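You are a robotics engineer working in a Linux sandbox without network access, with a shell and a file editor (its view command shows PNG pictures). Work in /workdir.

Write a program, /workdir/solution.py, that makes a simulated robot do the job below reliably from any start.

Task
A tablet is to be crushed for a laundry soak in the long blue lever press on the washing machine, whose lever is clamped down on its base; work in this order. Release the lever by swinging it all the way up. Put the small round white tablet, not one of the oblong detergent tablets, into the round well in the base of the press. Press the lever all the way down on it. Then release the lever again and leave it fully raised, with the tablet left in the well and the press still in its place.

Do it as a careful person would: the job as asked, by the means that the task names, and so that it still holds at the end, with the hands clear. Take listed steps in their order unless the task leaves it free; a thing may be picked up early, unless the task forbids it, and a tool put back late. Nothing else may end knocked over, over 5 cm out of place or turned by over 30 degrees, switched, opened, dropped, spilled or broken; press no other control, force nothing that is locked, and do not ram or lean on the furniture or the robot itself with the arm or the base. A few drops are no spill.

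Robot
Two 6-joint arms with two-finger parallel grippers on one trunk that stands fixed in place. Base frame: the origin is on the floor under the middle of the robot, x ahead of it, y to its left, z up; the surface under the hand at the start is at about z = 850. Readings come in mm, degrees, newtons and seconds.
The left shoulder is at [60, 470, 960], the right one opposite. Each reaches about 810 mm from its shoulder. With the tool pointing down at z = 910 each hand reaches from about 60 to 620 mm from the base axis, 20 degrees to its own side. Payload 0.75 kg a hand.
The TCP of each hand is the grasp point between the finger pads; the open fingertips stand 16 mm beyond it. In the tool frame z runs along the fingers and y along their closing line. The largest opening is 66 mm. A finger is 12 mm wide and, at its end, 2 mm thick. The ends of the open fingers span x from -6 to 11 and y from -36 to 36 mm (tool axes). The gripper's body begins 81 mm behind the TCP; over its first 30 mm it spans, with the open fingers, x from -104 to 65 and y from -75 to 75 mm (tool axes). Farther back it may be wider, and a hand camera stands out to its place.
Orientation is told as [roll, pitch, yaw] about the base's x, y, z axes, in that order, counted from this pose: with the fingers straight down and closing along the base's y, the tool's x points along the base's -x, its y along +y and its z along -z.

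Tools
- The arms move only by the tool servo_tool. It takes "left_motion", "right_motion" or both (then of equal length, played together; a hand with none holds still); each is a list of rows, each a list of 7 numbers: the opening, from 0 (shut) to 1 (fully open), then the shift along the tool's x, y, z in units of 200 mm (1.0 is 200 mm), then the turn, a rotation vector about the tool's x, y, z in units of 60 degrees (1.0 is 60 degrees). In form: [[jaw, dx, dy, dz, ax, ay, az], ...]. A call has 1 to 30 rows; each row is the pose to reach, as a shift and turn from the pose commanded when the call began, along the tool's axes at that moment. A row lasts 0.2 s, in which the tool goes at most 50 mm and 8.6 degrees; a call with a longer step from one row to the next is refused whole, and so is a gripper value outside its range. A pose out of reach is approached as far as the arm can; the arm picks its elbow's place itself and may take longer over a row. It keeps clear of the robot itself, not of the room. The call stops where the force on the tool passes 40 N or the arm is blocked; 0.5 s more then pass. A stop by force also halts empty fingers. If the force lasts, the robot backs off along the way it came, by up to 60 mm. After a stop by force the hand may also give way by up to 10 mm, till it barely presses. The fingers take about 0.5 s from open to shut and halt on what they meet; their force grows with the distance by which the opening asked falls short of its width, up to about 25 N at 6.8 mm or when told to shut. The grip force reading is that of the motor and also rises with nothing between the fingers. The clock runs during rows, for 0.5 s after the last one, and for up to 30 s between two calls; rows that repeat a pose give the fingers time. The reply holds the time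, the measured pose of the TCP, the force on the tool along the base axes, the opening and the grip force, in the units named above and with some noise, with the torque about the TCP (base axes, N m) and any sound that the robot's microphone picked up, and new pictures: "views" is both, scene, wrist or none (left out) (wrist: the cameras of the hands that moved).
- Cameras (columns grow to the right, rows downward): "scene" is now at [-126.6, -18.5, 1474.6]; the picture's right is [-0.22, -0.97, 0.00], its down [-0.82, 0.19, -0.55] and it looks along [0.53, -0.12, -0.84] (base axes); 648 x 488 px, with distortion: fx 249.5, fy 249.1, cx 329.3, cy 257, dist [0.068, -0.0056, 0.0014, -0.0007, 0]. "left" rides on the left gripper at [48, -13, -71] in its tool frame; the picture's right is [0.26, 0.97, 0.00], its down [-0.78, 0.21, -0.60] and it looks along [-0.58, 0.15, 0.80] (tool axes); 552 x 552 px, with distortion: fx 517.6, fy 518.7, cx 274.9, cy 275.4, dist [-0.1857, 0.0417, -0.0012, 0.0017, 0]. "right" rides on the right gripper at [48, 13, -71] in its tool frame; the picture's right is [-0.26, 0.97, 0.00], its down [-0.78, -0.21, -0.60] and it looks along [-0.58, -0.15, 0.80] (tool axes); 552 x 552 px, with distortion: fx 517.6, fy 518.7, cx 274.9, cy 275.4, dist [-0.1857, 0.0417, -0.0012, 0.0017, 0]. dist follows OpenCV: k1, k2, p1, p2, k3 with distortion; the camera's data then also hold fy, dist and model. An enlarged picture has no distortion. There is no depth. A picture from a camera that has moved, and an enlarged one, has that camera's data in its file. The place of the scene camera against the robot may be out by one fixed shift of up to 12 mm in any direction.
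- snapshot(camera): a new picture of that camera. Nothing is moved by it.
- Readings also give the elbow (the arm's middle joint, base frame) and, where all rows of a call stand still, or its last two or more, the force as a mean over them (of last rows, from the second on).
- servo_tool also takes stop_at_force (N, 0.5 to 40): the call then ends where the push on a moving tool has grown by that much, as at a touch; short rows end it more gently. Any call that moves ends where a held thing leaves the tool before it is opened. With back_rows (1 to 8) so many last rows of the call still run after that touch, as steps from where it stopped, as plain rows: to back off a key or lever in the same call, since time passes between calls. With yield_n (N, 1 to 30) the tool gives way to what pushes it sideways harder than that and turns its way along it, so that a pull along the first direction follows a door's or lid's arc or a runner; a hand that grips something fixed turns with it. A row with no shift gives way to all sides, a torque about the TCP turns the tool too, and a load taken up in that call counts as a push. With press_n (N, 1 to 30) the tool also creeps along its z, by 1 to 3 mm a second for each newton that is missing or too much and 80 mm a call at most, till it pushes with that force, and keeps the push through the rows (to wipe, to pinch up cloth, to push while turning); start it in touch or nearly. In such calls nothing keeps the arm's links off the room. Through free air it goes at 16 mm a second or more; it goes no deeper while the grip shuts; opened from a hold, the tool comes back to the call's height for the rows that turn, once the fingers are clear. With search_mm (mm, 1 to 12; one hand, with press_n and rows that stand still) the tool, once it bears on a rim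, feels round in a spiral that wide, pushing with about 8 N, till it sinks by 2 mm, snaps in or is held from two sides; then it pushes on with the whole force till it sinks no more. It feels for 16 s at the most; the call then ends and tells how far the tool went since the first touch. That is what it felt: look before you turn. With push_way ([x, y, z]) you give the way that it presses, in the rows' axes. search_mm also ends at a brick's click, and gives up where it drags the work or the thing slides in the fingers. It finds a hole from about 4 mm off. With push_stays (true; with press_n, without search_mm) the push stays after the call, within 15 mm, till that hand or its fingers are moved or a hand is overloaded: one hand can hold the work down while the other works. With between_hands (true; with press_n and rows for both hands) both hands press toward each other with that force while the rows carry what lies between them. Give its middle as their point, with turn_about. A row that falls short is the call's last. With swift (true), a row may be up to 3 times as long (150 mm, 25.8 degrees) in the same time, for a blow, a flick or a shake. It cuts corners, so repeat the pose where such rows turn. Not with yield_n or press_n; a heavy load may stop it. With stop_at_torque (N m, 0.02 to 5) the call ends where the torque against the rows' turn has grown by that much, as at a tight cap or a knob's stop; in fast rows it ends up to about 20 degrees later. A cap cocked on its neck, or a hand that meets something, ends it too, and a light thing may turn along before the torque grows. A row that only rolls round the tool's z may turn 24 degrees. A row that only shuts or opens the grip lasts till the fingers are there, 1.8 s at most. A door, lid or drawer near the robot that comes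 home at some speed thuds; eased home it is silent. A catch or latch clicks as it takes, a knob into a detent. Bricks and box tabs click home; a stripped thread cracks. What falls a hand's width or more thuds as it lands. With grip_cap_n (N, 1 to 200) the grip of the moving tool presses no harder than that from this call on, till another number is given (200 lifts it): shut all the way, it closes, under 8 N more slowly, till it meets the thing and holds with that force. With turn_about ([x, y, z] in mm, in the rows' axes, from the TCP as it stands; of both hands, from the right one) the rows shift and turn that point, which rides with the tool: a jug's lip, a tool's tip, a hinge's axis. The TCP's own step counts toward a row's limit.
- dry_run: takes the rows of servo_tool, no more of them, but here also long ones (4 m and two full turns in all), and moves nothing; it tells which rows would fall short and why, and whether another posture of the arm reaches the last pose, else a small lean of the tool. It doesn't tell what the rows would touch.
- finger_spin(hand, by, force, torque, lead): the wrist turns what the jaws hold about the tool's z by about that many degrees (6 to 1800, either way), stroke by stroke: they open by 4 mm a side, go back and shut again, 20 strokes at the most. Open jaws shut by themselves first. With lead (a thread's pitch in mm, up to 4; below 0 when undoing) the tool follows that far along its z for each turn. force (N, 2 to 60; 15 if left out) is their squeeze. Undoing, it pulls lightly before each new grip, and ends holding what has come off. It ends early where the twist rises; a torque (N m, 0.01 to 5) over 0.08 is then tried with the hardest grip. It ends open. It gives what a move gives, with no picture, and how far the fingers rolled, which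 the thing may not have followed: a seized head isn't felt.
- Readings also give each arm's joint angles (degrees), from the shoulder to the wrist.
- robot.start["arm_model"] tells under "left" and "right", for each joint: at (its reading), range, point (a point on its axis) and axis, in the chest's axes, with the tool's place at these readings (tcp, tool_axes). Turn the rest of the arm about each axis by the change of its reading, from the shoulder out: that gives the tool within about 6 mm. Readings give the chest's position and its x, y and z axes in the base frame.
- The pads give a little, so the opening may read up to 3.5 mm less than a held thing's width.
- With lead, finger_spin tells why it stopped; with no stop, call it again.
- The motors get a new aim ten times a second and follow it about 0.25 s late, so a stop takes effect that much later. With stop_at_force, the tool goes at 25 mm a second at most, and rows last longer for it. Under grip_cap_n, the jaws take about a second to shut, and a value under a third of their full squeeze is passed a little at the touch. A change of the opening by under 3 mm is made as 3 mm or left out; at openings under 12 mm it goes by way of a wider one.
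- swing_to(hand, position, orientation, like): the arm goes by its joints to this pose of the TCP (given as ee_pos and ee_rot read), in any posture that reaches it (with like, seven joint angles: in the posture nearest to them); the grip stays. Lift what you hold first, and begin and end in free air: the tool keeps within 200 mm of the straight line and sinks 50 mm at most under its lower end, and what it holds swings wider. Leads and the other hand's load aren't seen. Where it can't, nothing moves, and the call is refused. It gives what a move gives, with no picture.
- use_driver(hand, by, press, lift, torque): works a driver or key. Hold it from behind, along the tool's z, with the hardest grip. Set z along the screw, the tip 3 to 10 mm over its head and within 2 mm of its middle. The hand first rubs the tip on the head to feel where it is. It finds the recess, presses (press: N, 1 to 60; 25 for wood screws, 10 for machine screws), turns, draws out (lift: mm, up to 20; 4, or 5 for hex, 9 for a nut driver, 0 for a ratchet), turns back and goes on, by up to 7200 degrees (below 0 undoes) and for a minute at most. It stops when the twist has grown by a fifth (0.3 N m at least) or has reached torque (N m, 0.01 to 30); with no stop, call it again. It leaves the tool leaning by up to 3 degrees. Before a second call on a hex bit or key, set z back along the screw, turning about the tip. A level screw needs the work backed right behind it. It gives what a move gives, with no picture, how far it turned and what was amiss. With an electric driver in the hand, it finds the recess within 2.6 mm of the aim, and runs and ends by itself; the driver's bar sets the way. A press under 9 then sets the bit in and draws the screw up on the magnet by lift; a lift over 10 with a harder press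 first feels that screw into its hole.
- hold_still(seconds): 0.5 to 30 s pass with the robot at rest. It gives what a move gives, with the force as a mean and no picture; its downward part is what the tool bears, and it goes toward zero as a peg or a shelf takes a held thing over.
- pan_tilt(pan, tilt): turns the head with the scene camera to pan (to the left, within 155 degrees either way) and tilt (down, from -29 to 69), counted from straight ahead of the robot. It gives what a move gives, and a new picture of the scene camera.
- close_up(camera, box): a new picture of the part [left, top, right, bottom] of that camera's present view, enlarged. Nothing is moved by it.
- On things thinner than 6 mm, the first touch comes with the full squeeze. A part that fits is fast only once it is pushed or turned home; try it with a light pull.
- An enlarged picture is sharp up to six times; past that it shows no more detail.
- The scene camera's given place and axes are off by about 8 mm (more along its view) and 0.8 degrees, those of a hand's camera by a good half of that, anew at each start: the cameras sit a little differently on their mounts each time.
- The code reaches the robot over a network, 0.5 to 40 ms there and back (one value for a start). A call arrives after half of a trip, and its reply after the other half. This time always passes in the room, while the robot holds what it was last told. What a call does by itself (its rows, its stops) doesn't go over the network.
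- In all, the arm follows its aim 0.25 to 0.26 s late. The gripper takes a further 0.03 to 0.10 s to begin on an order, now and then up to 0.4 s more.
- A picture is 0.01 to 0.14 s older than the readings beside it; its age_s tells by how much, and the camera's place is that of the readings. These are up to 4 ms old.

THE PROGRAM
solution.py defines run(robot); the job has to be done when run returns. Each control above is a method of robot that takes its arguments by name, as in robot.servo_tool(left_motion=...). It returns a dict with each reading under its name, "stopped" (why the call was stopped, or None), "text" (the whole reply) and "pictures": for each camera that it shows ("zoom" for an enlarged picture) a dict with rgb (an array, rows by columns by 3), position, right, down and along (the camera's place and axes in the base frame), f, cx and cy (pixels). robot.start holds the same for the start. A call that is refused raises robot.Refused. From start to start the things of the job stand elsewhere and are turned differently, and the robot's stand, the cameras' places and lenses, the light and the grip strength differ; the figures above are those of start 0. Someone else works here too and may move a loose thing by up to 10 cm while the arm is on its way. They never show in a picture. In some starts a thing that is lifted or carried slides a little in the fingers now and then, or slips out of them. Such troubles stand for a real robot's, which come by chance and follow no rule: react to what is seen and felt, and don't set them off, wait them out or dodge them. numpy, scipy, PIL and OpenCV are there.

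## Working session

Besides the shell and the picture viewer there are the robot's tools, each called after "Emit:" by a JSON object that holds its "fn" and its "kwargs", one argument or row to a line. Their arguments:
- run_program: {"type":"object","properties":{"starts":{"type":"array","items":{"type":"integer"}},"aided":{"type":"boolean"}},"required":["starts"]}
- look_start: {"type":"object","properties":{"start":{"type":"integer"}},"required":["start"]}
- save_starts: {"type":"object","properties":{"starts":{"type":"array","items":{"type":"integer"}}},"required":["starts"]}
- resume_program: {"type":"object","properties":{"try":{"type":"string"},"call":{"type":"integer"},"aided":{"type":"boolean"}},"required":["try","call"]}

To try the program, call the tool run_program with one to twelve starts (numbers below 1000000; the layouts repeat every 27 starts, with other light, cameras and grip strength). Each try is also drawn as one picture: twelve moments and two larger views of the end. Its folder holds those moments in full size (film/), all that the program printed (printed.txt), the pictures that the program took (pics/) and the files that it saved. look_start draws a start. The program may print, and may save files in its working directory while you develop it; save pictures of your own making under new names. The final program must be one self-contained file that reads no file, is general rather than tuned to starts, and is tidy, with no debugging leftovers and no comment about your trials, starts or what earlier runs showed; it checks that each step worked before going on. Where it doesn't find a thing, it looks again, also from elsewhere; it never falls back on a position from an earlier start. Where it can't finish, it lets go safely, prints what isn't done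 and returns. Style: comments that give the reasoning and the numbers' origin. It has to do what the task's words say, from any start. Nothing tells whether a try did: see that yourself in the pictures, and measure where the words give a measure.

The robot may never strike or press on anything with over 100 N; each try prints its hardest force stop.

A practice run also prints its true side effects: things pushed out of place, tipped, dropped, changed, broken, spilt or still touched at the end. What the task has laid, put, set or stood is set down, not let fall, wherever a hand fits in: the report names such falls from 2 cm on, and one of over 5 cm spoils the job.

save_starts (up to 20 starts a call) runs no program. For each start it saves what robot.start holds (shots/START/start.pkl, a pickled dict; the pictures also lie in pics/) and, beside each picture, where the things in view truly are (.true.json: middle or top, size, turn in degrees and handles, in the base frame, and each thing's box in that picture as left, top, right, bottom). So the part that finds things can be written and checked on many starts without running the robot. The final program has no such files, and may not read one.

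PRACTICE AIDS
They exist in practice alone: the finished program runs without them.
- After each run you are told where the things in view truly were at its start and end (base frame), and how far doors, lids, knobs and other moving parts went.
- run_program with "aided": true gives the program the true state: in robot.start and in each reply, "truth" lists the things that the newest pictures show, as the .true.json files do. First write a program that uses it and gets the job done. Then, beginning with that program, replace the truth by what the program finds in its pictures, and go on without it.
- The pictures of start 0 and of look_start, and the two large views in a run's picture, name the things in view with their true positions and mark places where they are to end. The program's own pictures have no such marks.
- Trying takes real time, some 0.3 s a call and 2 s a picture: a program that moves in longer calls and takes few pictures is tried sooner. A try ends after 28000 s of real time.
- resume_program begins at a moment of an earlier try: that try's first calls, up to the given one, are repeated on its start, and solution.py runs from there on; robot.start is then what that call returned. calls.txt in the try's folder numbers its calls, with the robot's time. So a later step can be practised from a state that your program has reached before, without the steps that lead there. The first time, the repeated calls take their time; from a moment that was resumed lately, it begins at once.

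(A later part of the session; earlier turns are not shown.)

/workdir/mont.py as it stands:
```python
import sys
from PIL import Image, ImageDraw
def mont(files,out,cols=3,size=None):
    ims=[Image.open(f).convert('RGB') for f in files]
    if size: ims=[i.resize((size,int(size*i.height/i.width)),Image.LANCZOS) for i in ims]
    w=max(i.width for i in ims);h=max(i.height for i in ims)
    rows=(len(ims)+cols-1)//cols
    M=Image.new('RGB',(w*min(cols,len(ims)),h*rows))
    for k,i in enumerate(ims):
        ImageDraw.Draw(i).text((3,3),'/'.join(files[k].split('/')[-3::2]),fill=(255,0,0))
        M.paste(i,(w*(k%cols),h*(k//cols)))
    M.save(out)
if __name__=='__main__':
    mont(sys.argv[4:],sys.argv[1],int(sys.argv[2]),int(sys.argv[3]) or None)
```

```bash
cd /workdir/dev; cat p3_press.py
```

```text
# ------------------------------------------------------------------ the press
# Its frame: origin on the machine's top under the middle of the base, x toward
# the hinge, z up. The sizes come from edge fits to pictures from all sides.

HINGE = np.array([80.0, 0.0, 36.0])
WELL = np.array([30.0, 0.0, 13.0])          # middle of the well's floor
RIM_RADIUS, RIM_Z = 27.3, 19.0              # outer top edge of the steel ring
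RAM = np.array([-50.0, 0.0, -12.0])         # middle of the steel ram, from the hinge of the lowered lever
LEVER_TRAVEL = 100.0                        # from clamped down to its upper stop
LEVER = 1                                   # its place in press_parts
CUBE = np.array([[x, y, z] for x in (-1, 1) for y in (-1, 1) for z in (-1, 1)])


def press_parts(angle):
    """Base, lever and the two cheeks as rounded boxes: middle, half sizes, rounding, axes."""
    flat, swung = np.eye(3), turn(y=angle)
    return [(np.array([0, 0, 5.0]), np.array([100, 37.5, 5.0]), 3.5, flat),
            (HINGE + swung @ [-90, 0, 1.0], np.array([100.3, 15, 5.2]), 3.5, swung),
            (np.array([78, 22.4, 26.0]), np.array([17.5, 3.7, 18]), 2.0, flat),
            (np.array([78, -22.4, 26.0]), np.array([17.5, 3.7, 18]), 2.0, flat)]


def crosses(eye, points, part):
    """Whether the lines of sight through these points meet a box."""
    middle, half, _, axes = part
    start, ways = (eye - middle) @ axes, (points - eye) @ axes + 1e-9
    a, b = (-half - start) / ways, (half - start) / ways
    return np.minimum(a, b).max(axis=1) < np.maximum(a, b).min(axis=1)


def contour_marks(eye, parts):
    """Marks, 4 mm apart, on the box edges that bound each part as seen from `eye`: part, edge's axis, place."""
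    marks = []
    for index, (middle, half, rounding, axes) in enumerate(parts):
        local, core = (eye - middle) @ axes, half - rounding
        for axis in range(3):
            i, j = (axis + 1) % 3, (axis + 2) % 3
            count = max(1, int(core[axis] / 2))
            for si, sj in ((-1, -1), (-1, 1), (1, -1), (1, 1)):
                if (si * local[i] > core[i]) != (sj * local[j] > core[j]):
                    place = np.zeros((count, 3))
                    place[:, i], place[:, j], place[:, axis] = si, sj, (2 * np.arange(count) + 1) / count - 1
                    marks += [(index, axis, *p) for p in place]
    return np.array(marks)


def contour(eye, parts, marks):
    """The points where lines of sight graze the rounded edges at these marks, outward normals, edge directions."""
    index, axis = marks[:, :2].astype(int).T
    middle, half, rounding, axes = (np.array(column)[index] for column in zip(*parts))
    core = middle + np.einsum("nij,nj->ni", axes, marks[:, 2:] * (half - rounding[:, None]))
    along = axes[np.arange(len(axis)), :, axis]
    normals = unit(np.cross(along, core - eye))
    normals *= np.sign((normals * (core - middle)).sum(axis=1))[:, None]
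    return core + rounding[:, None] * normals, normals, along


def balanced(rgb):
    """The picture with its colour cast taken out, by its light grey parts."""
    rgb = rgb.astype(float)
    high, low = rgb.max(axis=2), rgb.min(axis=2)
    grey = (high > 110) & (high < 250) & (high - low < 0.2 * high)
    if grey.sum() < 500:
        return rgb
    cast = np.median(rgb[grey], axis=0)
    return rgb * cast.mean() / cast


def blueness(rgb):
    rgb = balanced(rgb)
    return gaussian_filter(rgb[..., 2] - rgb[..., 0], 1)


def silhouette(camera, angle, shape):
    """Mask of the press, for a camera given in the frame of the press."""
    mask = np.zeros(shape, np.uint8)
    for middle, half, _, axes in press_parts(angle):
        corners = camera.project(middle + (CUBE * half) @ axes.T)
        cv2.fillConvexPoly(mask, cv2.convexHull(np.clip(corners, -3000, 3000).astype(np.int32)), 1)
    return mask


def rough_press(camera, angles):
    """The x, y, heading and lever angle at which the silhouette best covers the strong blue of a picture, or None."""
    strong = (blueness(camera.picture["rgb"]) > 45).astype(np.float32)
    best, best_score = None, 0.5            # the steel parts cost it up to 0.3; other blue things score under 0.4
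    for heading, angle in product(range(-40, 41, 8), angles):
        origin = camera.on_level(np.array(strong.shape[::-1]) * [0.5, 0.6], TOP_Z)[0]
        for _ in range(3):                  # drawn anew at each better place, for the perspective
            model = silhouette(camera.within(origin, turn(z=heading)), angle, strong.shape).astype(np.float32)
            halo = cv2.dilate(model, np.ones((21, 21), np.uint8))
            u, v, width, height = cv2.boundingRect(halo.astype(np.uint8))
            if width == 0:
                break
            match = cv2.matchTemplate(strong, (2 * model - halo)[v:v + height, u:u + width], cv2.TM_CCORR)
            _, score, _, corner = cv2.minMaxLoc(match)
            origin = camera.on_level(camera.project(origin) + np.subtract(corner, (u, v)), TOP_Z)[0]
        else:
            score /= max(model.sum(), 3000)                 # a sliver at the picture's edge doesn't count
            if score > best_score:
                best, best_score = [*origin[:2], heading, angle], score
    return best


class PressEdges:
    """The edges of the press that a camera should see: its outline, and the far half of the well's rim."""

    def __init__(self, camera, angle, blue, hidden):
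        self.blue, self.hidden = blue, hidden
        eye, parts = camera.position, press_parts(angle)
        ram = (HINGE + parts[LEVER][3] @ RAM, np.array([18, 18, 9.0]), 0, parts[LEVER][3])
        marks = contour_marks(eye, parts)
        points, outward, along = contour(eye, parts, marks)
        free = np.abs((along * unit(points - eye)).sum(axis=1)) < 0.98      # not seen end-on
        free &= ~crosses(eye, points, ram) | (np.linalg.norm(points - eye, axis=1) < np.linalg.norm(ram[0] - eye) - 20)
        for index, part in enumerate(parts):
            free &= (marks[:, 0] == index) | ~crosses(eye, points + 1.5 * outward, part)
        around = np.radians(np.arange(0, 360, 8))
        spokes = np.column_stack([np.cos(around), np.sin(around), 0 * around])
        rim = [WELL[0], 0, RIM_Z] + RIM_RADIUS * spokes
        far = ((rim - eye) * spokes).sum(axis=1) > 0
        for part in parts[1:] + [ram]:
            far &= ~crosses(eye, rim + 1.5 * spokes, part) & ~crosses(eye, rim - 1.5 * spokes, part)
        across = unit(np.cross(np.cross(UP, spokes), rim - eye))
        inward = -across * np.sign((across * spokes).sum(axis=1))[:, None]     # from blue to steel
        self.marks, self.rim = marks[free], rim[far]
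        points, outward = np.vstack([points[free], rim[far]]), np.vstack([outward[free], inward[far]])
        self.pixels = camera.project(points)
        self.normals = unit(camera.project(points + 0.5 * outward) - self.pixels)
        self.expected = (sample(hidden, self.pixels) == 0) & ((points - eye) @ camera.axes[:, 2] > 20)
        # An edge fits within 1.5 px, or from close by within the 0.8 mm to which the model is good.
        self.tolerance = np.maximum(1.5, 0.8 * camera.focal[0] / np.linalg.norm(points - eye, axis=1))
        self.on_lever = np.r_[self.marks[:, 0] == LEVER, np.zeros(len(self.rim), bool)]
        self.found, self.edges = self.expected, self.pixels

    def seek(self, reach):
        """Find each edge by itself, within `reach` pixels."""
        def blue_to_other(inside, outside):
            return ((sample(self.blue, inside) > 22) & (sample(self.blue, outside) < 28)
                    & (sample(self.hidden, inside) == 0) & (sample(self.hidden, outside) == 0))

        found, self.edges = find_steps(-self.blue, self.pixels, self.normals, reach, 5, blue_to_other)
        self.found = found & self.expected

    def seek_whole(self, reach):
        """Shift the outline as a whole to where it best has blue inside and none outside."""
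        shifts = np.array(list(product(range(-reach, reach + 1, 8), repeat=2)))
        pixels, normals = self.pixels[self.expected] + shifts[:, None], self.normals[self.expected]
        score = sum((sample(self.blue, pixels - gap * normals) > 40) & (sample(self.blue, pixels + gap * normals) < 28)
                    for gap in (8, 16, 30)).sum(axis=1)
        self.edges = self.pixels + shifts[np.argmax(score - 0.1 * np.linalg.norm(shifts, axis=1))]

    def misfit(self, camera, angle):
        """Pixels from each edge of the model to the one found; 0 where none was."""
        points = np.vstack([contour(camera.position, press_parts(angle), self.marks)[0], self.rim])
        return np.where(self.found, ((camera.project(points) - self.edges) * self.normals).sum(axis=1), 0)


class World:
    """A Kalman estimate of the press's place and of the errors of the robot's own readings.

    Every look at the press refines both, so a hand that has looked at it from
    close by knows its fingertips against the press to about a millimetre.
    """

    PRESS, SCENE = slice(0, 3), slice(3, 9)                 # x, y, heading; shift and turn of the scene camera
    OFFSETS = {"left": slice(9, 15), "right": slice(15, 21)}
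    # What the robot's data sheet allows the scene camera, and joint offsets
    # that give the hands its few millimetres and 2 to 6 degrees.
    SPREAD = np.array([30, 30, 10] + [10, 10, 10, 0.8, 0.8, 0.8] + [0.7, 0.7, 1.0, 2.5, 2.5, 3.0] * 2)
    # What those offsets leave unexplained in a single look.
    LOOK_SPREAD = np.array([0.5, 0.5, 0.5, 0.25, 0.25, 0.25])

    def __init__(self, robot, arms):
        self.robot, self.arms = robot, arms
        self.state = np.zeros(21)
        self.covariance = np.diag(self.SPREAD ** 2)
        self.angle = 0.0
        self.home = None                    # where the press stood when it was first touched
        self.looked_from = {side: arm.q for side, arm in arms.items()}

    def frame(self, state=None):
        x, y, heading = (self.state if state is None else state)[self.PRESS]
        return np.array([x, y, TOP_Z]), turn(z=heading)

    def place(self, point):
        """A point of the press in the base frame."""
        origin, rot = self.frame()
        return origin + rot @ point

    def scene_camera(self, picture, state=None):
        return Camera(picture).nudged((self.state if state is None else state)[self.SCENE])

    def loosen(self, shift, heading):
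        """Allow for the press having moved since the last look."""
        self.covariance[self.PRESS, self.PRESS] += np.diag([shift ** 2, shift ** 2, heading ** 2])

    def update(self, picture, arm=None, angle_spread=1.0):
        """Fit the press in a hand's picture, or with no arm in a scene picture. False if it doesn't fit."""
        blue = blueness(picture["rgb"])
        hidden = arm.finger_mask(blue.shape) if arm else np.zeros(blue.shape)
        hidden = np.maximum(hidden, cv2.morphologyEx(((picture["rgb"].max(axis=2) < 70) & (blue < 8)).astype(float),
                                                     cv2.MORPH_OPEN, np.ones((15, 15))))     # the other hand
        if arm:                             # the offsets change with the posture, so the newest look counts most
            own, moved = self.OFFSETS[arm.side], np.abs(arm.q - self.looked_from[arm.side]).max()
            self.covariance[own, own] += np.diag(self.SPREAD[own] * min(moved / 100, 0.5)) ** 2
            self.looked_from[arm.side] = arm.q
        prior = np.r_[self.state, np.zeros(6), self.angle]
        covariance = np.diag(np.r_[np.zeros(21), self.LOOK_SPREAD * (1 if arm else 0.1), angle_spread] ** 2)
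        covariance[:21, :21] = self.covariance
        root = np.linalg.cholesky(covariance)
        about = arm.pose[0] if arm else None

        def unpack(z):
            s = prior + root @ z
            camera = arm.camera(picture, s[self.OFFSETS[arm.side]]) if arm else self.scene_camera(picture, s)
            return camera.nudged(s[21:27], about).within(*self.frame(s)), s[27]

        # Before its first look a hand can be 25 mm off, which takes the wide search of the second round.
        for wide in ((), (144, 64)):
            z = np.zeros(len(prior))
            for reach in wide + (40, 24, 12, 6, 4):
                edges = PressEdges(*unpack(z), blue, hidden)
                if reach in wide:
                    edges.seek_whole(reach)
                else:
                    edges.seek(reach)
                for _ in range(4):                          # Gauss-Newton with Cauchy weights
                    misfit = edges.misfit(*unpack(z))
                    jac = np.array([edges.misfit(*unpack(z + 1e-3 * e)) - misfit for e in np.eye(len(z))]).T / 1e-3
                    weight = 1 / ((reach / 5) ** 2 + misfit ** 2)
                    information = jac.T @ (jac * weight[:, None]) + np.eye(len(z))
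                    z = z - np.linalg.solve(information, jac.T @ (weight * misfit) + z)
            fitting = edges.found & (np.abs(edges.misfit(*unpack(z))) < edges.tolerance)
            self.debug = unpack(z), edges, fitting, z
            if (fitting.sum() >= max(20, 0.6 * edges.expected.sum()) and z @ z < 60
                    and fitting[edges.on_lever].sum() >= 0.5 * edges.expected[edges.on_lever].sum() - 3):
                break
        else:
            return False
        result = prior + root @ z
        self.state, self.angle = result[:21], result[27]
        self.covariance = (root @ np.linalg.solve(information, root.T))[:21, :21]
        for side, hand in self.arms.items():
            hand.offset = self.state[self.OFFSETS[side]]
        return True

    def zoom(self, points, margin):
        """An enlarged scene picture round these points of the room."""
        height, width = self.overview["rgb"].shape[:2]
        pixels = self.scene_camera(self.overview).project(points)
        low, high = pixels.min(axis=0) - margin, pixels.max(axis=0) + margin
        box = np.clip(np.r_[low, high], 0, [width, height, width, height])
        return self.robot.close_up(camera="scene", box=[int(v) for v in box])["pictures"]["zoom"]

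    def survey(self):
        """Find the press in the scene camera, with both hands out of the way; from other head poses if need be."""
        wide = [[x, y, TOP_Z + z] for x in (250, 680) for y in (-200, 200) for z in (0, 150)]
        angles, angle_spread = [self.angle], 3.0
        for pan, tilt in ((0, 45), (0, 45), (20, 35), (-20, 55)):
            self.overview = self.robot.pan_tilt(pan=pan, tilt=tilt)["pictures"]["scene"]
            found = rough_press(self.scene_camera(self.zoom(wide, 0)), angles)
            if found is not None:
                if np.linalg.norm(found[:2] - self.state[:2]) > 15 or abs(found[2] - self.state[2]) > 8:
                    self.state[self.PRESS] = found[:3]
                    self.loosen(20, 6)
                self.loosen(8, 3)
                self.angle = found[3]
                corners = [self.place(middle + axes @ (corner * half))
                           for middle, half, _, axes in press_parts(self.angle) for corner in CUBE]
                if self.update(self.zoom(corners, 14), angle_spread=angle_spread):
                    return
            angles, angle_spread = np.arange(0, LEVER_TRAVEL + 1, 10), 8.0
        raise Trouble("the press isn't to be seen")
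```

```bash
cd /workdir/dev; cat p4_lever.py; cat dbg.py; cat e17.py
```

```text
# ------------------------------------------------------------------ the lever
# The press weighs 4 N and stands loose, and its hinge is stiff. So one hand
# pinches the lever's end from the sides while the other pins the base down.

GRIP = np.array([-176.0, 0.0, 1.0])         # from the hinge of the lowered lever: mid-thickness, 14 mm from its end
PAD = np.array([2.7, 0.0, 5.0])             # middle of the finger pads, in tool axes
BASE_TOP = 12.0
RESTING, MOST_DOWN, PRELOAD = 14.0, 27.0, 5.0
# The lever is worked in strokes during which the hand also pitches between
# these tilts, its pads turning on the lever. Shoulder and elbow then move the
# way in which their friction doesn't add to the force reading, which would
# otherwise reach the robot's 40 N stop.
STROKE, TILTS = 13.5, np.array([58.0, 80.0])
# Stages of a swing: the angle at which each ends, and where the other hand
# pins the base (x, distance from the middle line, tilt, heading, roll). A hold
# lies as far from the edge that the press would tip over as leaves 10 mm
# between the hands. Leaning 40 degrees the finger bears with its rubber pad.
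# Past 45 its bare back touches, which will do only for the first stage, where
# the pull is nearly straight up. Only the left hand has room to hold under a
# low lever, because of the soap.
RAISING = [(25, {"left": (-62, 13, 49, 105, 90)}),
           (57, {"left": (-58, 27, 40, 102, 40)}),
           (LEVER_TRAVEL, {"left": (-52, 12, 39, 82, 5), "right": (-55, 18, 38, 95, 42)})]
LOWERING = [(57, {"left": (7, 29, 40, 90, 55), "right": (5, 28, 34, 60, 40)}),
            (0, {"left": (7, 29, 40, 90, 55)})]


class Slip(Exception):
    """Something didn't go as planned; letting go, looking again and starting over may mend it."""


def check(condition, complaint):
    if not condition:
        raise Slip(complaint)


class LeverWork:
    """One spell of work on the lever, from coming in to backing out, with each hand keeping its role."""

    def __init__(self, world, goal, force):
        self.world, self.goal, self.force = world, goal, force
        self.way = 1 if goal > 0 else -1
        _, side, self.hold = self.stage()
        self.holder = world.arms[side]
        self.hand = world.arms["right" if side == "left" else "left"]
        self.spot = GRIP - [0, 0, 2 * self.way]             # the pads creep some 4 mm in a stroke
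        self.gripping = False
        self.pinned = None                  # the holder's joints, while it pins the base
        self.exits = {}                     # the pose by which each hand came in

    def stage(self):
        """End angle, holding hand and hold of the stage that the lever is in."""
        stages = RAISING if self.way > 0 else LOWERING
        end, holds = next((s for s in stages if self.way * (s[0] - self.world.angle) > 5), stages[-1])
        # With the press left of the middle, the raised lever is out of the right hand's reach.
        side = "right" if "right" in holds and self.world.state[1] > 15 else "left"
        return end, side, holds[side]

    def hold_pose(self, back=0.0, up=0.0):
        x, y, tilt, heading, roll = self.hold
        sign = self.holder.sign
        rot = self.world.frame()[1] @ leaning(tilt, -sign * heading) @ turn(z=sign * roll)
        return self.world.place([x, sign * y, BASE_TOP + up]) - rot @ (HEEL + [0, 0, back]), rot

    def lever_axes(self, angle, tilt):
        """Tool axes for the lever: camera underneath, and high up twisted toward its own shoulder for reach."""
        twist = self.hand.sign * np.interp(angle, [50, 100], [0, 25])
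        return self.world.frame()[1] @ turn(y=angle) @ turn(x=twist) @ turn(y=-angle - tilt) @ TOOL_DOWN

    def lever_pose(self, back=0.0):
        rot = self.lever_axes(self.world.angle, self.tilts()[0])
        return self.world.place(HINGE + turn(y=self.world.angle) @ self.spot) - rot @ (PAD + [0, 0, back]), rot

    def tilts(self):
        """First and last tilt of a stroke; steeper near the bottom, to keep the camera off the machine."""
        lowest = self.world.angle - STROKE * (self.way < 0)
        return (TILTS - np.clip(8 - lowest, 0, 8))[::self.way]

    def look(self, arm, angle_spread=1.0):
        check(self.world.update(arm.snapshot(), arm, angle_spread), "the press isn't where it was")

    def come_in(self):
        world, hand, holder = self.world, self.hand, self.holder
        # Above the front of the press, 60 mm clear of the lever at any angle.
        self.exits[hand] = world.place([-150, 50 * hand.sign, 150]), world.frame()[1] @ turn(y=-8) @ TOOL_DOWN
        check(hand.travel(hand.posture_for(*self.exits[hand])), "the way to the lever is blocked")
        world.loosen(3, 1)
        self.look(hand, angle_spread=4)
        position, rot = self.hold_pose(back=80)
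        self.exits[holder] = position + [0, 80 * holder.sign, 60], rot
        check(holder.travel(holder.posture_for(*self.exits[holder])), "the way to the base is blocked")

    def face_lever(self):
        """Stand off the lever's end with open jaws, and see where it is."""
        self.hand.opening = FULL_OPEN
        check(self.hand.go(*self.lever_pose(back=50)), "the way to the lever is blocked")
        self.look(self.hand, angle_spread=3)

    def face_base(self, back):
        self.holder.opening = FULL_OPEN     # shut, the fingers fill the picture
        check(self.holder.go(*self.hold_pose(back)), "the way to the base is blocked")
        self.look(self.holder)

    def pin(self):
        holder = self.holder
        self.face_base(42)
        holder.jaws(0, rows=2)
        check(holder.go(*self.hold_pose(up=6), step=10), "the way to the base is blocked")
        holder.settle(*self.hold_pose(up=6), within=1.5)
        check(holder.go(*self.hold_pose(up=-2), step=4), "the base was met too early")
        holder.send([holder.q + SAG + holder.strain(holder.q, -RESTING * UP, HEEL)] * 2)
        self.pinned = holder.q
        if self.world.home is None:
            self.world.home = self.world.state[World.PRESS].copy()
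        check(abs(self.fingertip()[2] - TOP_Z - BASE_TOP) < 6, "the fingertip isn't on the base")

    def unpin(self):
        holder = self.holder
        if self.pinned is not None:
            self.pinned = None
            holder.send([holder.q + SAG] * 2)
            holder.go(holder.pose[0] + 8 * UP)
            holder.go(holder.pose[0] - 70 * holder.pose[1][:, 2])

    def pinch(self):
        hand = self.hand
        hand.opening, self.gripping = 46, True              # 8 mm either side of the lever
        check(hand.go(*self.lever_pose(), step=10), "the fingers met the lever")
        hand.settle(*self.lever_pose(), within=1.2)
        hand.jaws(0)
        check(25 < hand.width < 35, "the lever isn't between the fingers")

    def let_go(self):
        hand = self.hand
        if self.gripping:
            self.gripping = False
            hand.jaws(50)
            hand.go(hand.pose[0] - 50 * hand.pose[1][:, 2])

    def back_out(self):
        self.let_go()
        self.unpin()
        if self.holder in self.exits:
            self.holder.go(self.exits[self.holder][0])
            self.holder.park()
        if self.hand in self.exits:
            self.hand.go(*self.exits[self.hand])
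            self.hand.park()

    def fingertip(self):
        position, rot = self.holder.pose
        return position + rot @ HEEL

    def grip(self):
        """Where the pads are about the hinge: the lever's angle, their radius, their distance from its plane."""
        position, rot = self.hand.pose
        x, y, z = (position + rot @ PAD - self.world.place(HINGE)) @ self.world.frame()[1]
        return np.degrees(np.arctan2(z, -x) - self.spot[2] / -self.spot[0]), np.hypot(x, z), y

    def stroke(self, aim):
        """One call: take up the force, move the lever to `aim`, ease off.

        The wrist never rests under load, since at rest the joints' friction
        can show in the force reading in any direction.
        """
        world, hand, holder, way = self.world, self.hand, self.holder, self.way
        centre, (first, radius, aside), rot = world.place(HINGE), self.grip(), world.frame()[1]
        self.pinned, tip = holder.q, self.fingertip()
        start, end = self.tilts()
        # Rows: 3 to load, 8 to move, 3 to unload, and one to come to rest.
        rows, knots = np.arange(1, 16), [0, 3, 11, 14]
        angles = np.interp(rows, knots, [first, first, aim, aim])
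        tilts = np.interp(rows, knots, [start, start + 2.5 * way, end - 2.5 * way, end])
        loads = np.interp(rows, knots, [0, 1, 1, 0])
        # Held off its middle line, the press turns by some 2 degrees a stroke unless the hand steers it back.
        astray = world.state[world.PRESS] - world.home
        veer = -np.clip(astray[1] + np.radians(astray[2]) * (HINGE[0] - radius * np.cos(np.radians(aim))), -2, 2)
        q, lag, commands, holds = hand.q, hand.command - hand.q - SAG, [], []
        for angle, tilt, load, steer in zip(angles, tilts, loads, np.minimum(rows / 4, 1)):
            spoke = turn(y=angle) @ [-radius, aside + veer * steer, self.spot[2]]
            axes = turn(z=-np.clip(astray[2], -4, 4) * steer) @ self.lever_axes(angle, tilt)
            ahead, miss = hand.joints_for(centre + rot @ spoke - axes @ PAD, axes, q)
            check(miss < 8, "the lever is out of reach")
            push, pressing = self.forces(angle, HINGE + spoke, load)
            lag, q = np.clip(lag + 10 * (ahead - q), -DRAG, DRAG), ahead
            commands.append(q + SAG + lag + hand.strain(q, push, PAD))
            holds.append(self.pinned + SAG + holder.strain(self.pinned, pressing, HEEL))
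        undisturbed = play({hand: commands, holder: holds})
        world.state[:2] += (self.fingertip() - tip)[:2]     # the press goes with the fingertip
        world.loosen(5, 2)
        world.angle = self.grip()[0]
        print(f'f={self.force:.1f} {np.round(self.forces(angle,HINGE+spoke,1)[1])} {first:.1f}>{aim:.1f} at={np.round(self.grip(),1)} w={hand.width} | H {self.fingertip()-tip} {holder.force}',tru(world))
        check(undisturbed, "a stroke was stopped")
        check(self.fingertip()[2] > tip[2] - 5, "the fingertip slid off the base")
        # The arm gives about 1.2 N for each degree that the lever stays behind.
        behind = way * (np.clip(aim, 0, LEVER_TRAVEL) - world.angle)
        self.force = np.clip(self.force + 1.1 * behind, 3, 34)

    def forces(self, angle, pads, load):
        """The forces with which the two hands are to push, at this share of the lever's load."""
        way, (x, y, *_), rot = self.way, self.hold, self.world.frame()[1]
        # A high lever that is pulled down tips the press most; leaning on the hinge offsets that.
        lean = np.interp(angle, [45, 100], [0, 0.7]) if way < 0 else np.interp(angle, [70, 95], [0, 0.3])
        push = self.force * turn(y=angle) @ [lean, 0, way]
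        # The hold balances the moment about the end of the base, less the press's own 0.4 N m.
        edge = 100 if way > 0 else -80
        tipping = way * np.cross(pads - [edge, 0, 0], push)[1] - 4 * abs(edge)
        down = np.clip(max(tipping / abs(edge - x) + 2, 1.4 * abs(push[0])), 16, MOST_DOWN)
        borne = down + 4 - push[2]
        # Off the middle line it also rolls the press; a side pull keeps the base's load within 20 mm of that line.
        push[1] = -self.holder.sign * np.clip((y * down - 20 * borne) / pads[2], 0, 6)
        # The fingertip pushes back only with what the machine's top doesn't take, or it would skid.
        back = -way * np.clip(abs(push[0]) - 0.35 * borne, 0, 0.45 * down) * rot[:, 0]
        # Along its reach the holding arm is stiff anyhow; a little preload keeps that part of its reading near zero.
        across = unit(np.cross(UP, self.fingertip() - self.holder.shoulder))
        pressing = -down * UP + (back @ across) * across + PRELOAD * (way > 0) * np.cross(across, UP)
        return load * rot @ push, load * pressing - (1 - load) * RESTING * UP

    def work(self):
        """Stroke by stroke until the lever is at its stop (True) or the hands must change roles (False)."""
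        world = self.world
        self.come_in()
        last = False
        for _ in range(14):
            if self.pinned is None:
                self.face_base(80)
            self.face_lever()
            if last and self.way * (self.goal - world.angle) < 3:
                return True
            end, side, hold = self.stage()
            if side != self.holder.side:
                return False
            if hold != self.hold:
                self.unpin()
                self.hold = hold
                self.face_base(80)
            if self.pinned is None:
                self.pin()
            left = self.way * (end - world.angle)
            last = end == self.goal and left < STROKE
            self.pinch()
            # The last stroke aims 4 degrees past the stop, to be sure of meeting it.
            self.stroke(end + 4 * self.way if last else world.angle + self.way * left / np.ceil(left / STROKE))
            self.let_go()
            # Only the holding hand sees the base of a high lever, and only when it has let go.
            if world.angle > 50:
                self.unpin()
        raise Slip("the lever hardly moves")


def swing_lever(world, goal, force):
    """Swing the lever to one of its stops and see that it is there. Returns the force that it took."""
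    for _ in range(7):
        job = LeverWork(world, goal, force)
        try:
            at_stop = job.work()
        except Slip as slip:
            print(f"lever: {slip}; looking again")
            at_stop = False
        finally:
            job.back_out()
        force = job.force
        world.survey()
        if at_stop and abs(world.angle - goal) < 4:
            return force
    raise Trouble(f"the lever stands at {world.angle:.0f} degrees instead of {goal:.0f}")

import pickle
from PIL import Image
np.set_printoptions(precision=1,suppress=True,linewidth=200)
CNT=[0]
def dbg_fit(W,tag,ok=None):
    (cam,ang),edges,fit,z=W.debug
    im=cam.picture['rgb'].copy()
    pts=np.vstack([contour(cam.position,press_parts(ang),edges.marks)[0],edges.rim])
    for (u,v),f,e in zip(cam.project(pts),fit,edges.expected):
        if abs(u)<3000 and abs(v)<3000: cv2.circle(im,(round(u),round(v)),2,(0,255,0) if f else (255,0,0) if e else (255,255,0),-1)
    CNT[0]+=1;Image.fromarray(im).save(f'fit_{CNT[0]:02d}_{tag}.png')
    if not ok or tag=='scene' or z@z>15:print(f'  {CNT[0]}{tag[0]}{"" if ok else " BAD"} {fit.sum()}/{edges.expected.sum()} z{z@z:.0f} a{ang:.1f} {W.state[:3]}',end=';' if ok else '\n')
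def rep(a,tag,W=None,goal=None):
    p,R=a.pose
    s=f'{tag} t={a.reply["time"]} p={p}'
    if goal is not None: s+=f' err={p-goal}'
    print(s+f' lag={a.command-a.q} F={a.force} T={a.reply[a.side+"_wrist_torque"]} w={a.width} g={a.reply[a.side+"_gripper_force"]}', [l for l in a.reply['text'].split('\n') if 'sound' in l or 'heard' in l or 'click' in l] or '')
_upd=World.update
def _update(self,picture,arm=None,*a,**k):
    ok=_upd(self,picture,arm,*a,**k);dbg_fit(self,arm.side if arm else 'scene',ok)
    return ok
World.update=_update
LOOKS=[]
def _update(self,picture,arm=None,*a,**k):
    LOOKS.append(dict(picture=picture,side=arm and arm.side,q=arm and arm.q,width=arm and arm.width,mount=arm and (arm.mount.position,arm.mount.axes),args=(a,k),state=self.state.copy(),cov=self.covariance.copy(),angle=self.angle))
    pickle.dump(LOOKS.pop(),open(f'look_{CNT[0]+1:02d}.pkl','wb'))
    ok=_upd(self,picture,arm,*a,**k);dbg_fit(self,arm.side if arm else 'scene',ok)
    return ok
World.update=_update
def tru(W):
    if 'truth' not in W.robot.start:return ''
    T=W.robot.snapshot(camera='scene')['truth']
    return ' '.join(f"L{t['now']}" if 'now' in t else f"P{t['centre']}/{t['yaw']+90}/{t['tilt']}" for t in T if t['name'] in('pill crusher','crusher lever') and 'centre' in t)
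class Counted:
    def __init__(s,r,n=0): s.__dict__.update(r=r,n=n,start=r.start,Refused=r.Refused)
    def __getattr__(s,k):
        if k.startswith('__'):raise AttributeError(k)
        f=getattr(s.r,k)
        def g(**a):
            out=f(**a);s.n+=1;return out
        return g
def _plain(o):
    d={k:v for k,v in o.__dict__.items() if k not in('robot','arms','world','hand','holder','reply','debug','exits','mount')}
    if 'mount' in o.__dict__:d['mount']=dict(o.mount.__dict__)
    return d
def save_state(W,job=None,tag=''):
    n=W.robot.n
    pickle.dump(dict(W=_plain(W),arms={s:_plain(a) for s,a in W.arms.items()},job=job and dict(_plain(job),_hand=job.hand.side,_holder=job.holder.side,_exits={a.side:v for a,v in job.exits.items()})),open(f'state_{n}.pkl','wb'))
    print(f'[{n}]',end=' ')
def load_state(robot,run,n):
    d=pickle.load(open(f'/workdir/runs/{run}/state_{n}.pkl','rb'));robot=Counted(robot,n);arms={}
    for s in d['arms']:
        a=arms[s]=Arm.__new__(Arm);a.__dict__.update(d['arms'][s]);a.robot=robot;a.reply=robot.start
        m=Camera.__new__(Camera);m.__dict__.update(a.mount);a.mount=m
    W=World.__new__(World);W.__dict__.update(d['W']);W.robot=robot;W.arms=arms;job=None
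    if d['job']:
        job=LeverWork.__new__(LeverWork);job.__dict__.update(d['job']);job.world=W;job.hand=arms[job._hand];job.holder=arms[job._holder];job.exits={arms[s]:v for s,v in job._exits.items()}
    return W,job
_pin=LeverWork.pin
def _pin2(self):
    save_state(self.world,self,'pre-pin');_pin(self)
LeverWork.pin=_pin2
def run(robot):
    robot=Counted(robot)
    arms={s:Arm(robot,s) for s in('left','right')};W=World(robot,arms)
    for s,a in arms.items():
        a.swing(PARK);a.find_mount([robot.start['pictures'][s],a.snapshot()])
    W.survey()
    f=16
    for goal in(100,0):
      while 1:
        job=LeverWork(W,goal,f)
        try:
            ok=job.work()
        except Slip as e: print('SLIP',e);job.back_out();W.survey();return
        job.back_out();W.survey();f=job.force
        if ok:break
```

View /workdir/start0/pics/000_scene.png

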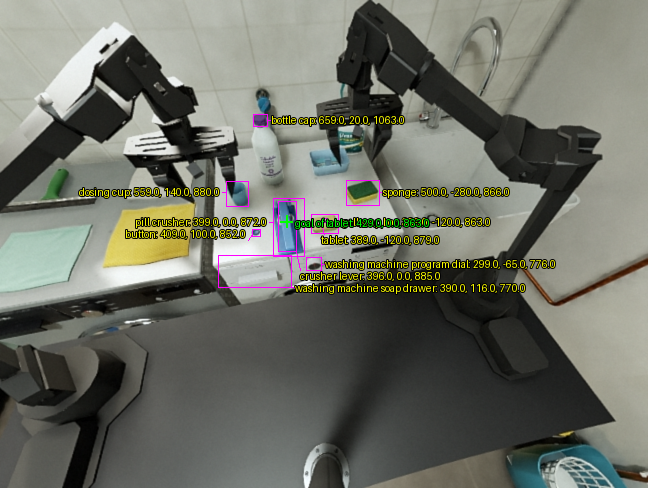

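```bash
cd /workdir; ls runs; ls runs/033_start2 | head -80; cat runs/033_start2/printed.txt; cat dev/coll.py dev/an14.py dev/an21.py dev/off.py
```

```text
002_start1
004_start0
005_start0
006_start0
007_start0
007_start4
008_start0
009_start0
010_start0
011_start0
012_start0
013_start0
014_start0
015_start0
016_start0
017_start0
017_start1
017_start2
018_start1
019_start1
020_start1
021_start1
022_start1
023_start1
024_start1
025_start1
026_start1
027_start1
028_start1
029_start1
030_start1
031_start0
031_start2
031_start3
031_start4
031_start5
031_start6
032_start1
033_start1
033_start2
034_start2
calls.txt
film
film.png
fit_01_scene.png
fit_02_right.png
fit_03_left.png
fit_04_right.png
fit_05_left.png
fit_06_right.png
fit_07_right.png
fit_08_right.png
fit_09_left.png
fit_10_left.png
fit_11_right.png
fit_12_right.png
fit_13_right.png
fit_14_left.png
fit_15_right.png
fit_16_scene.png
fit_17_left.png
fit_18_right.png
fit_19_left.png
fit_20_right.png
fit_21_right.png
fit_22_left.png
fit_23_right.png
fit_24_right.png
fit_25_left.png
fit_26_right.png
fit_27_right.png
fit_28_left.png
fit_29_right.png
fit_30_right.png
fit_31_left.png
fit_32_right.png
fit_33_right.png
fit_34_left.png
fit_35_right.png
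fit_36_right.png
fit_37_left.png
fit_38_scene.png
fit_39_right.png
fit_40_left.png
fit_41_right.png
fit_42_left.png
fit_43_scene.png
look_01.pkl
look_02.pkl
look_03.pkl
look_04.pkl
look_05.pkl
look_06.pkl
look_07.pkl
look_08.pkl
look_09.pkl
look_10.pkl
look_11.pkl
look_12.pkl
look_13.pkl
look_14.pkl
look_15.pkl
look_16.pkl
look_17.pkl
look_18.pkl
look_19.pkl
look_20.pkl
look_21.pkl
look_22.pkl
look_23.pkl
look_24.pkl
look_25.pkl
look_26.pkl
look_27.pkl
look_28.pkl
look_29.pkl
look_30.pkl
look_31.pkl
look_32.pkl
look_33.pkl
look_34.pkl
  1s 167/170 z7 a-0.7 [434.9  26.1   0.6];[14] f=16.0 [  2.  -4. -20.] 0.2>12.6 at=[ 10.3 174.2  -1. ] w=29.3 | H [-1.  -0.3  0.1] [ 7.1 -7.8 15.5] L-9.9 P[440.0, 26.0, 872.0]/1.0/0
f=18.6 [  1.  -5. -23.] 9.6>17.4 at=[ 17.6 174.6  -1.5] w=29.5 | H [ 0.8  1.2 -0.1] [ 8.5 -7.4 15.7] L-17.4 P[441.0, 25.0, 872.0]/1.0/0
f=18.3 [  0.  -6. -23.] 17.5>25.0 at=[ 24.9 174.6  -1.9] w=29.7 | H [0.2 0.5 0.2] [ 2.6 -4.5 13.2] L-24.0 P[442.0, 24.0, 872.0]/1.0/0
[62] f=18.4 [ -1.  -7. -24.] 23.4>34.6 at=[ 34.3 176.2  -0.6] w=29.7 | H [1.6 0.6 0.3] [ 13.  -11.7  14.6] L-33.5 P[444.0, 24.0, 872.0]/2.0/0
f=18.8 [ -2.  -8. -25.] 34.0>45.3 at=[ 44.1 174.3  -1.2] w=29.6 | H [ 0.7  1.1 -0. ] [ 10.6 -10.5  13.1] L-42.8 P[444.0, 24.0, 872.0]/1.0/0
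f=20.1 [ -3.  -8. -27.] 42.4>49.9 at=[ 49.9 173.5  -1.6] w=29.6 | H [-0.5 -0.2 -0.2] [ 4.3 -5.  14. ] L-48.6 P[444.0, 24.0, 872.0]/1.0/0
f=20.2 [ -3.  -9. -27.] 48.7>57.0 at=[ 56.9 172.5  -1.5] w=29.5 | H [-0.6  1.   0. ] [ 7.1 -8.1 12.1] L-54.8 P[447.0, 25.0, 872.0]/2.0/0
  16s 209/227 z1 a55.9 [449.1  19.4   2.3];[139] f=20.3 [ -4.   9. -27.] 54.8>66.1 at=[ 64.1 170.2  -3.3] w=29.5 | H [ 0.1 -1.4 -0.1] [ 6.8  8.1 15.1] L-59.5 P[460.0, 20.0, 872.0]/-6.0/0
  21r 45/62 z19 a64.1 [459.4  18.8  -4.7];[162] f=22.6 [ -6.  10. -27.] 60.8>73.9 at=[ 75.  175.   -0.5] w=29.5 | H [-2.9  1.6  0. ] [-1.8  3.6 12.3] L-68.9 P[468.0, 20.0, 872.0]/-8.0/0
[185] f=21.4 [ -5.  10. -27.] 70.4>80.4 at=[ 80.7 177.1   1.3] w=30.1 | H [-1.7  1.1 -0.2] [-1.8  0.5 13.6] L-74.1 P[480.0, 20.0, 872.0]/-11.0/0
[211] f=21.0 [ -3.   9. -27.] 76.2>88.0 at=[ 87.2 179.4   2.3] w=29.4 | H [ 1.  -0.8 -0.1] [ 2.8  3.7 13.1] L-79.9 P[491.0, 19.0, 872.0]/-13.0/0
[233] f=21.9 [ -3.   9. -27.] 81.9>90.9 at=[ 90.7 182.    3.9] w=29.0 | H [-0.  -0.8 -0.1] [ 3.7  5.1 12.7] L-85.9 P[492.0, 20.0, 872.0]/-13.0/0
[259] f=22.1 [ -0.   7. -27.] 87.8>104.0 at=[102.5 181.9   5.6] w=28.0 | H [ 3.  -2.5 -0. ] [17.4 15.7 15.5] L-97.1 P[496.0, 18.0, 872.0]/-11.0/0
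  38s 216/230 z10 a98.7 [498.   13.4 -11.2];[298] stopped in row 5 (left hand): the force on the tool passed its limit at 40 N (the readings are from after the stop); the commanded pose is now the measured one
f=19.3 [  2.   2. -27.] 100.8>89.8 at=[ 98.9 174.4   2.4] w=27.4 | H [-3.4  1.5  2.1] [-5.5  4.3  0.1] L-96.0 P[491.0, 21.0, 873.0]/-12.0/0
SLIP a stroke was stopped
  43s 219/229 z9 a97.6 [496.2  15.7 -12.8];exec(open('/workdir/dev/off.py').read())
from scipy.spatial import cKDTree, ConvexHull
import itertools
def surf(V,step=3.):
    V=np.array(V,float);h=ConvexHull(V);out=[]
    for s in h.simplices:
        a,b,c=V[s];n=int(max(np.linalg.norm(b-a),np.linalg.norm(c-a),np.linalg.norm(c-b))/step)+1
        for i in range(n+1):
            for j in range(n+1-i):out.append(a+(b-a)*i/n+(c-a)*j/n)
    out=np.array(out);_,k=np.unique(np.round(out/step*1.3),axis=0,return_index=True)
    return out[k]
def box(x,y,z):return list(itertools.product(x,y,z))
def hand(sign,w,step=3.):
    P={}
    for s in(1,-1):
        f1=box((-2.5,8),(0,2),(16,))+box((-6,12),(0,6.7),(-2,))
        f2=box((-6,12),(0,6.7),(-2,))+box((-30,30),(0,28),(-55,-81))
        P[f'tip{s}']=(surf(f1,step/2)+[0,w/2,0])*[1,s,1];P[f'fing{s}']=(surf(f2,step)+[0,w/2,0])*[1,s,1]
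    P['rail']=surf(box((-40,33),(-75,75),(-110,-81)),step)
    P['cam']=surf(box((33,65),(-13*sign-13,-13*sign+13),(-100,-66)),step)
    P['brk']=surf(box((-117,-40),(-22,22),(-140,-93)),step)
    P['wrist']=surf(box((-30,30),(-30,30),(-230,-110)),step*1.5)
    return P
def under(t,h): return turn(z=h)@turn(y=-t)@TOOL_DOWN
def lever_pose(th,t,sign,r=178,psi1=25):
    psi=np.interp(th,[50,100],[0,psi1])
    return HINGE+turn(y=th)@[-r,0,1],turn(*(turn(y=th)@[sign*psi,0,0]))@under(t,0)
def dedupe(P,s=3):
    _,k=np.unique(np.round(P/s),axis=0,return_index=True);return P[k]
def obstacles(hs,th0=0):
    O={}
    L=surf(box((-190,10),(-15,15),(-4,6)))
    O['lever']=dedupe(np.vstack([HINGE+L@turn(y=th).T for th in np.arange(th0,101,2)]))
    H=np.vstack(list(hand(-hs,30,4).values()));H2=np.vstack(list(hand(-hs,44,4).values()))
    S=[]
    for th in np.arange(th0,101,4):
        for t in(58,70,82):
            p,R=lever_pose(th,t,-hs);S.append(p+H@R.T)
    for th in(th0,100):
        p,R=lever_pose(th,58 if th==th0 else 80,-hs);S.append(p+H2@R.T)
    S=np.vstack(S);O['lhand']=dedupe(S[S[:,1]*hs>0])
    O['soap']=np.vstack([surf(box((-37,17),(-161,-79),(0,26))),surf(box((-19,-1),(-129,-111),(26,32)))])
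    a=np.radians(np.arange(0,360,15))
    O['cup']=surf([(160+30*np.cos(x),140+30*np.sin(x),z) for x in a for z in(0,60)])
    O['button']=surf(box((-3,23),(87,113),(0,4)))
    O['cheek']=np.vstack([surf(box((60,95),(19*s,26*s),(11,45)),2) for s in(1,-1)]+[surf([(30+27.3*np.cos(x),27.3*np.sin(x),z) for x in a for z in(11,19)],2)])
    return {k:cKDTree(v) for k,v in O.items()}
TIP=np.array([2.7,0,17])
def hold_pose(hs,X,y,t,hd,roll):
    R=leaning(t,-hs*hd)@turn(z=hs*roll)
    return np.array([X,hs*y,11])-R@TIP,R
def clear(hs,O,P,*a):
    p,R=hold_pose(hs,*a);out={}
    pts=np.vstack(list(P.values()));W=p+pts@R.T;names=np.concatenate([[k]*len(v) for k,v in P.items()])
    for k,T in O.items():
        d=T.query(W,distance_upper_bound=30)[0];i=d.argmin();out[k]=(round(min(d[i],30),1),str(names[i]))
    m=~np.char.startswith(names,'tip')&~np.char.startswith(names,'fing');i=W[m,2].argmin();out['top']=(round(W[m,2][i],1),str(names[m][i]))
    return out
exec(open('/workdir/dev/coll.py').read())
from multiprocessing import Pool
def obst(hs,th0,th1):
    O=obstacles(hs,96);
    L=surf(box((-190,10),(-15,15),(-4,6)))
    O['lever']=cKDTree(dedupe(np.vstack([HINGE+L@turn(y=th).T for th in np.arange(th0,th1+1,2)])))
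    H=np.vstack(list(hand(-hs,30,4).values()));S=[]
    for th in np.linspace(th0,th1,int((th1-th0)/4)+2):
        for t in(58,70,82):
            p,R=lever_pose(th,t,-hs);S.append(p+H@R.T)
    S=np.vstack(S);O['lhand']=cKDTree(dedupe(S[S[:,1]*hs>-20]))
    return O
LAY=[(383,0),(400,-50),(490,-50),(490,3),(401,50),(490,56)]
def reach(hs,*a):
    h=arms['left' if hs>0 else 'right'];p,R=hold_pose(hs,*a);worst=99;el=999;lim=99
    for c in LAY:
        q,m=min((h.joints_for(p+[c[0],c[1],850],R,np.array([40,30,70,30*hs,60,j6])) for j6 in(-90,0,90)),key=lambda r:r[1])
        if m>1:return -1,0
        el=min(el,q[2]);lim=min(lim,(q-h.limits[0]).min(),(h.limits[1]-q).min())
    return round(lim),round(el)
def job(args):
    name,hs,rng,Xs,ys,hds,rolls=args
    P=hand(hs,0,5);O=obst(hs,*rng);res=[]
    for X in Xs:
      for y in ys:
        for t in(36,40):
          for hd in hds:
            for roll in rolls:
                c=clear(hs,O,P,X,y,t,hd,roll);c['cheek']=(c['cheek'][0]+(10 if c['cheek'][1][:3] in('tip','fin') else 0),c['cheek'][1])
                res.append((min(v[0] for v in c.values()),X,y,t,hd,roll,c))
    res.sort(key=lambda r:-r[0]);out=f'{name} {hs} {rng}\n'
    for X in Xs:
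      for y in ys:
        k=0
        for r in [r for r in res if r[1]==X and r[2]==y][:8]:
            rr=reach(hs,*r[1:6])
            if rr[0]>3:
                out+=f'   {r[1:6]} {rr} '+' '.join(f'{k}:{v[0]}/{v[1]}' for k,v in r[6].items() if v[0]<22)+'\n';k+=1
            if k==2:break
    return out
J=[('A',1,(0,24),(-72,-65),(20,),(95,100,105,110,115),(50,60,70,80,90)),
('B',1,(20,64),(-65,-58),(27,),(90,95,100,105,110),(30,40,50,60)),
('C',1,(60,100),(-88,),(14,20),(80,90,100,110),(20,30,40,50,70)),
('C',-1,(60,100),(-88,-80),(14,20),(60,70,80,90,100,110),(0,30,50,70,90,-30,-50,-70)),
('far',1,(0,100),(52,85),(31,),(60,75,90,105,120),(-90,-70,-50,-30,30,50,70,90)),
('far',-1,(0,100),(52,85),(31,),(60,75,90,105,120),(-90,-70,-50,-30,30,50,70,90))]
for o in Pool(6).map(job,J):print(o)
src=open('/workdir/dev/an14.py').read()
exec(src[:src.index('def job')])
TIP=HEEL+[0,0,-1]
def srch(a):
    hs,rng,X,y=a
    P=hand(hs,0,5);O=obst(hs,*rng);res=[]
    for t in(32,36,40):
      for hd in(60,75,90,105):
        for roll in(-40,-20,0,20,40,60,80):
            c=clear(hs,O,P,X,y,t,hd,roll);ch=c.pop('cheek');res.append((min(min(v[0] for v in c.values()),ch[0]+12),t,hd,roll,c,ch))
    res.sort(key=lambda r:-r[0]);o=''
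    for r in res[:4]:
        o+=f'{hs} {rng} {(X,y)+r[1:4]} {reach(hs,X,y,*r[1:4])} '+' '.join(f'{k}:{v[0]}/{v[1]}' for k,v in r[4].items() if v[0]<24)+f' ring {r[5][0]}\n'
    return o
for o in Pool(2).map(srch,[(1,(0,100),5,28),(1,(50,100),-3,20),(-1,(55,100),5,28),(-1,(55,100),-3,20),(1,(0,60),-20,28)]):print(o)
import pickle,json,sys
exec(open('/workdir/dev/p1_geo.py').read());exec(open('/workdir/dev/p2_arm.py').read());exec(open('/workdir/dev/p3_press.py').read())
np.set_printoptions(precision=1,suppress=True,linewidth=200)
class Fake:
    def __init__(s,n=0): s.start=pickle.load(open(f'/workdir/shots/{n}/start.pkl','rb'))
robot=Fake();arms={s:Arm(robot,s) for s in('left','right')}
```

View /workdir/runs/033_start2/film.png

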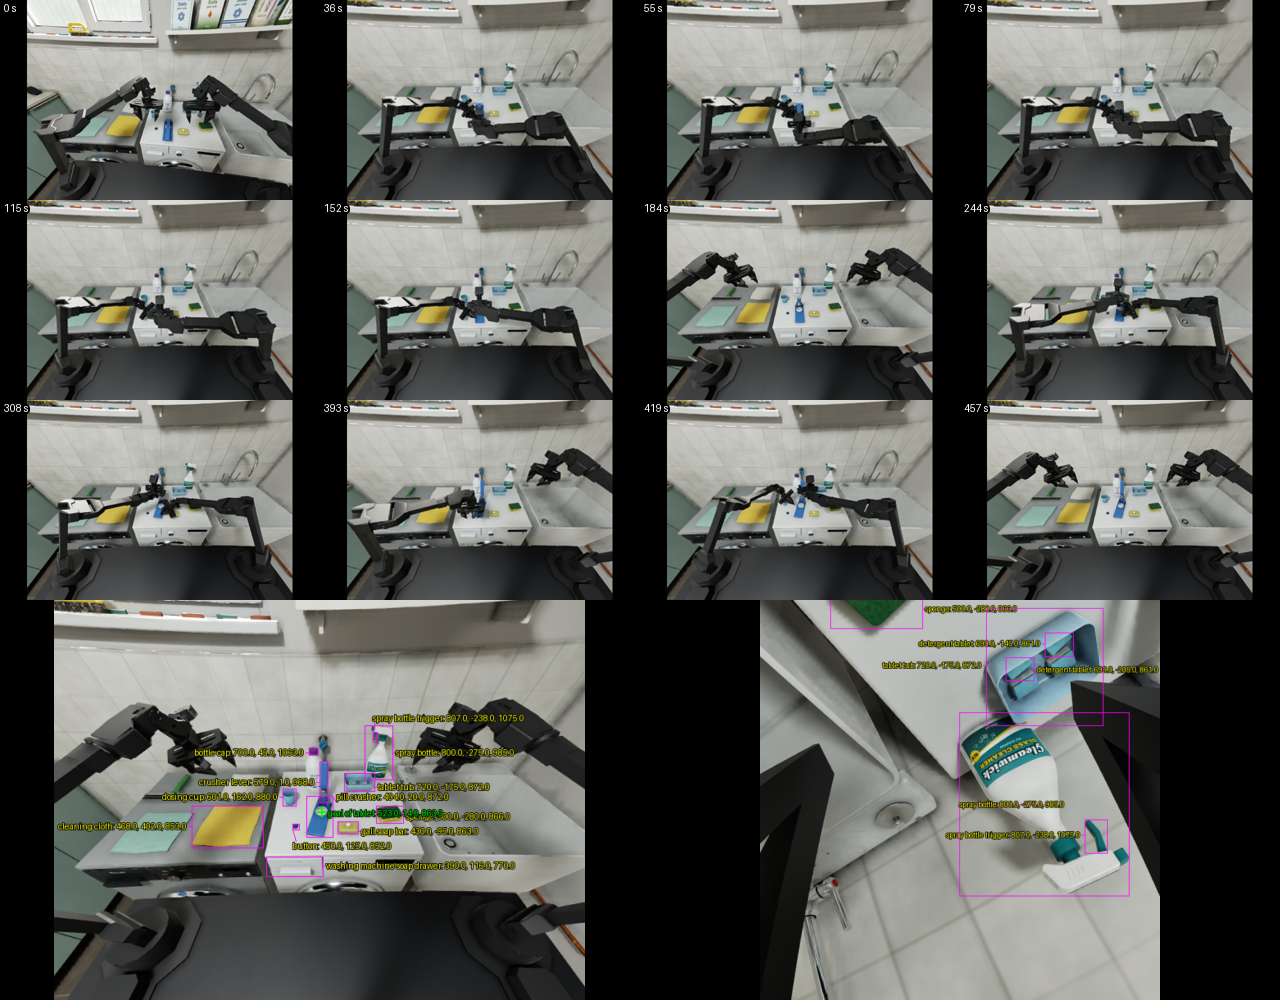

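```bash
cd /workdir; python3 mont.py /tmp/m.png 4 400 runs/033_start2/fit_{20,21,22,24,25,27,33,34,36,37,39,41}_*.png; cat dev/e22.py; cat runs/034_start2/printed.txt
```

```text
_play=play
def run(robot):
    global play
    W,job=load_state(robot,'033_start2',162);hand,holder=job.hand,job.holder
    job.pin();job.pinch();tip=job.fingertip();print(tru(W),tip-W.place([0,0,0]))
    def split(moves,**o):
        if len(moves)<2:return _play(moves,**o)
        for a,b in((0,3),(3,7),(7,11),(11,13),(13,15)):
            ok=_play({k:v[a:b] for k,v in moves.items()})
            print(b,np.round(job.grip(),1),hand.force,'| H',job.fingertip()-tip,holder.force,tru(W))
            if b in(7,11):W.zoom([W.place([x,y,z]) for x in(-110,110) for y in(-60,60) for z in(0,100)],5);holder.snapshot()
            if not ok:break
        return ok
    play=split
    job.stroke(73.9)
    W.robot.pan_tilt(pan=120,tilt=0)
[162] L-59.1 P[459.0, 19.0, 872.0]/-6.0/0 [-59.  -14.1  12.6]
3 [ 61.4 175.    2. ] [-22.4  13.7  -8.8] | H [-1.9  1.6 -0.3] [17.9  6.9 25.5] L-59.6 P[459.0, 22.0, 872.0]/-6.0/0
7 [ 67.9 174.4   3. ] [ -7.3 -25.6  -9.6] | H [-2.5  2.  -0.3] [16.6  6.4 24.4] L-64.8 P[463.0, 22.0, 872.0]/-7.0/0
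11 [ 73.8 174.2   2.8] [-19.   -6.8  -0.8] | H [-3.1  2.6 -0.2] [14.4  2.9 22.6] L-69.1 P[468.0, 22.0, 872.0]/-8.0/0
13 [ 74.2 174.3   2.7] [ 0.4 -7.4  6. ] | H [-3.4  2.  -0.3] [ 8.   5.7 16.9] L-69.2 P[468.0, 22.0, 872.0]/-8.0/0
15 [ 73.7 174.7   2.4] [  8.9 -10.8   8.8] | H [-4.7  1.7 -0. ] [-1.9  2.4 11.4] L-69.2 P[467.0, 21.0, 872.0]/-8.0/0
f=22.6 [ -6.  10. -27.] 60.8>73.9 at=[ 75.3 173.4   1.2] w=29.6 | H [-4.7  1.7 -0. ] [-1.9  2.4 11.4] L-69.2 P[467.0, 21.0, 872.0]/-8.0/0
```

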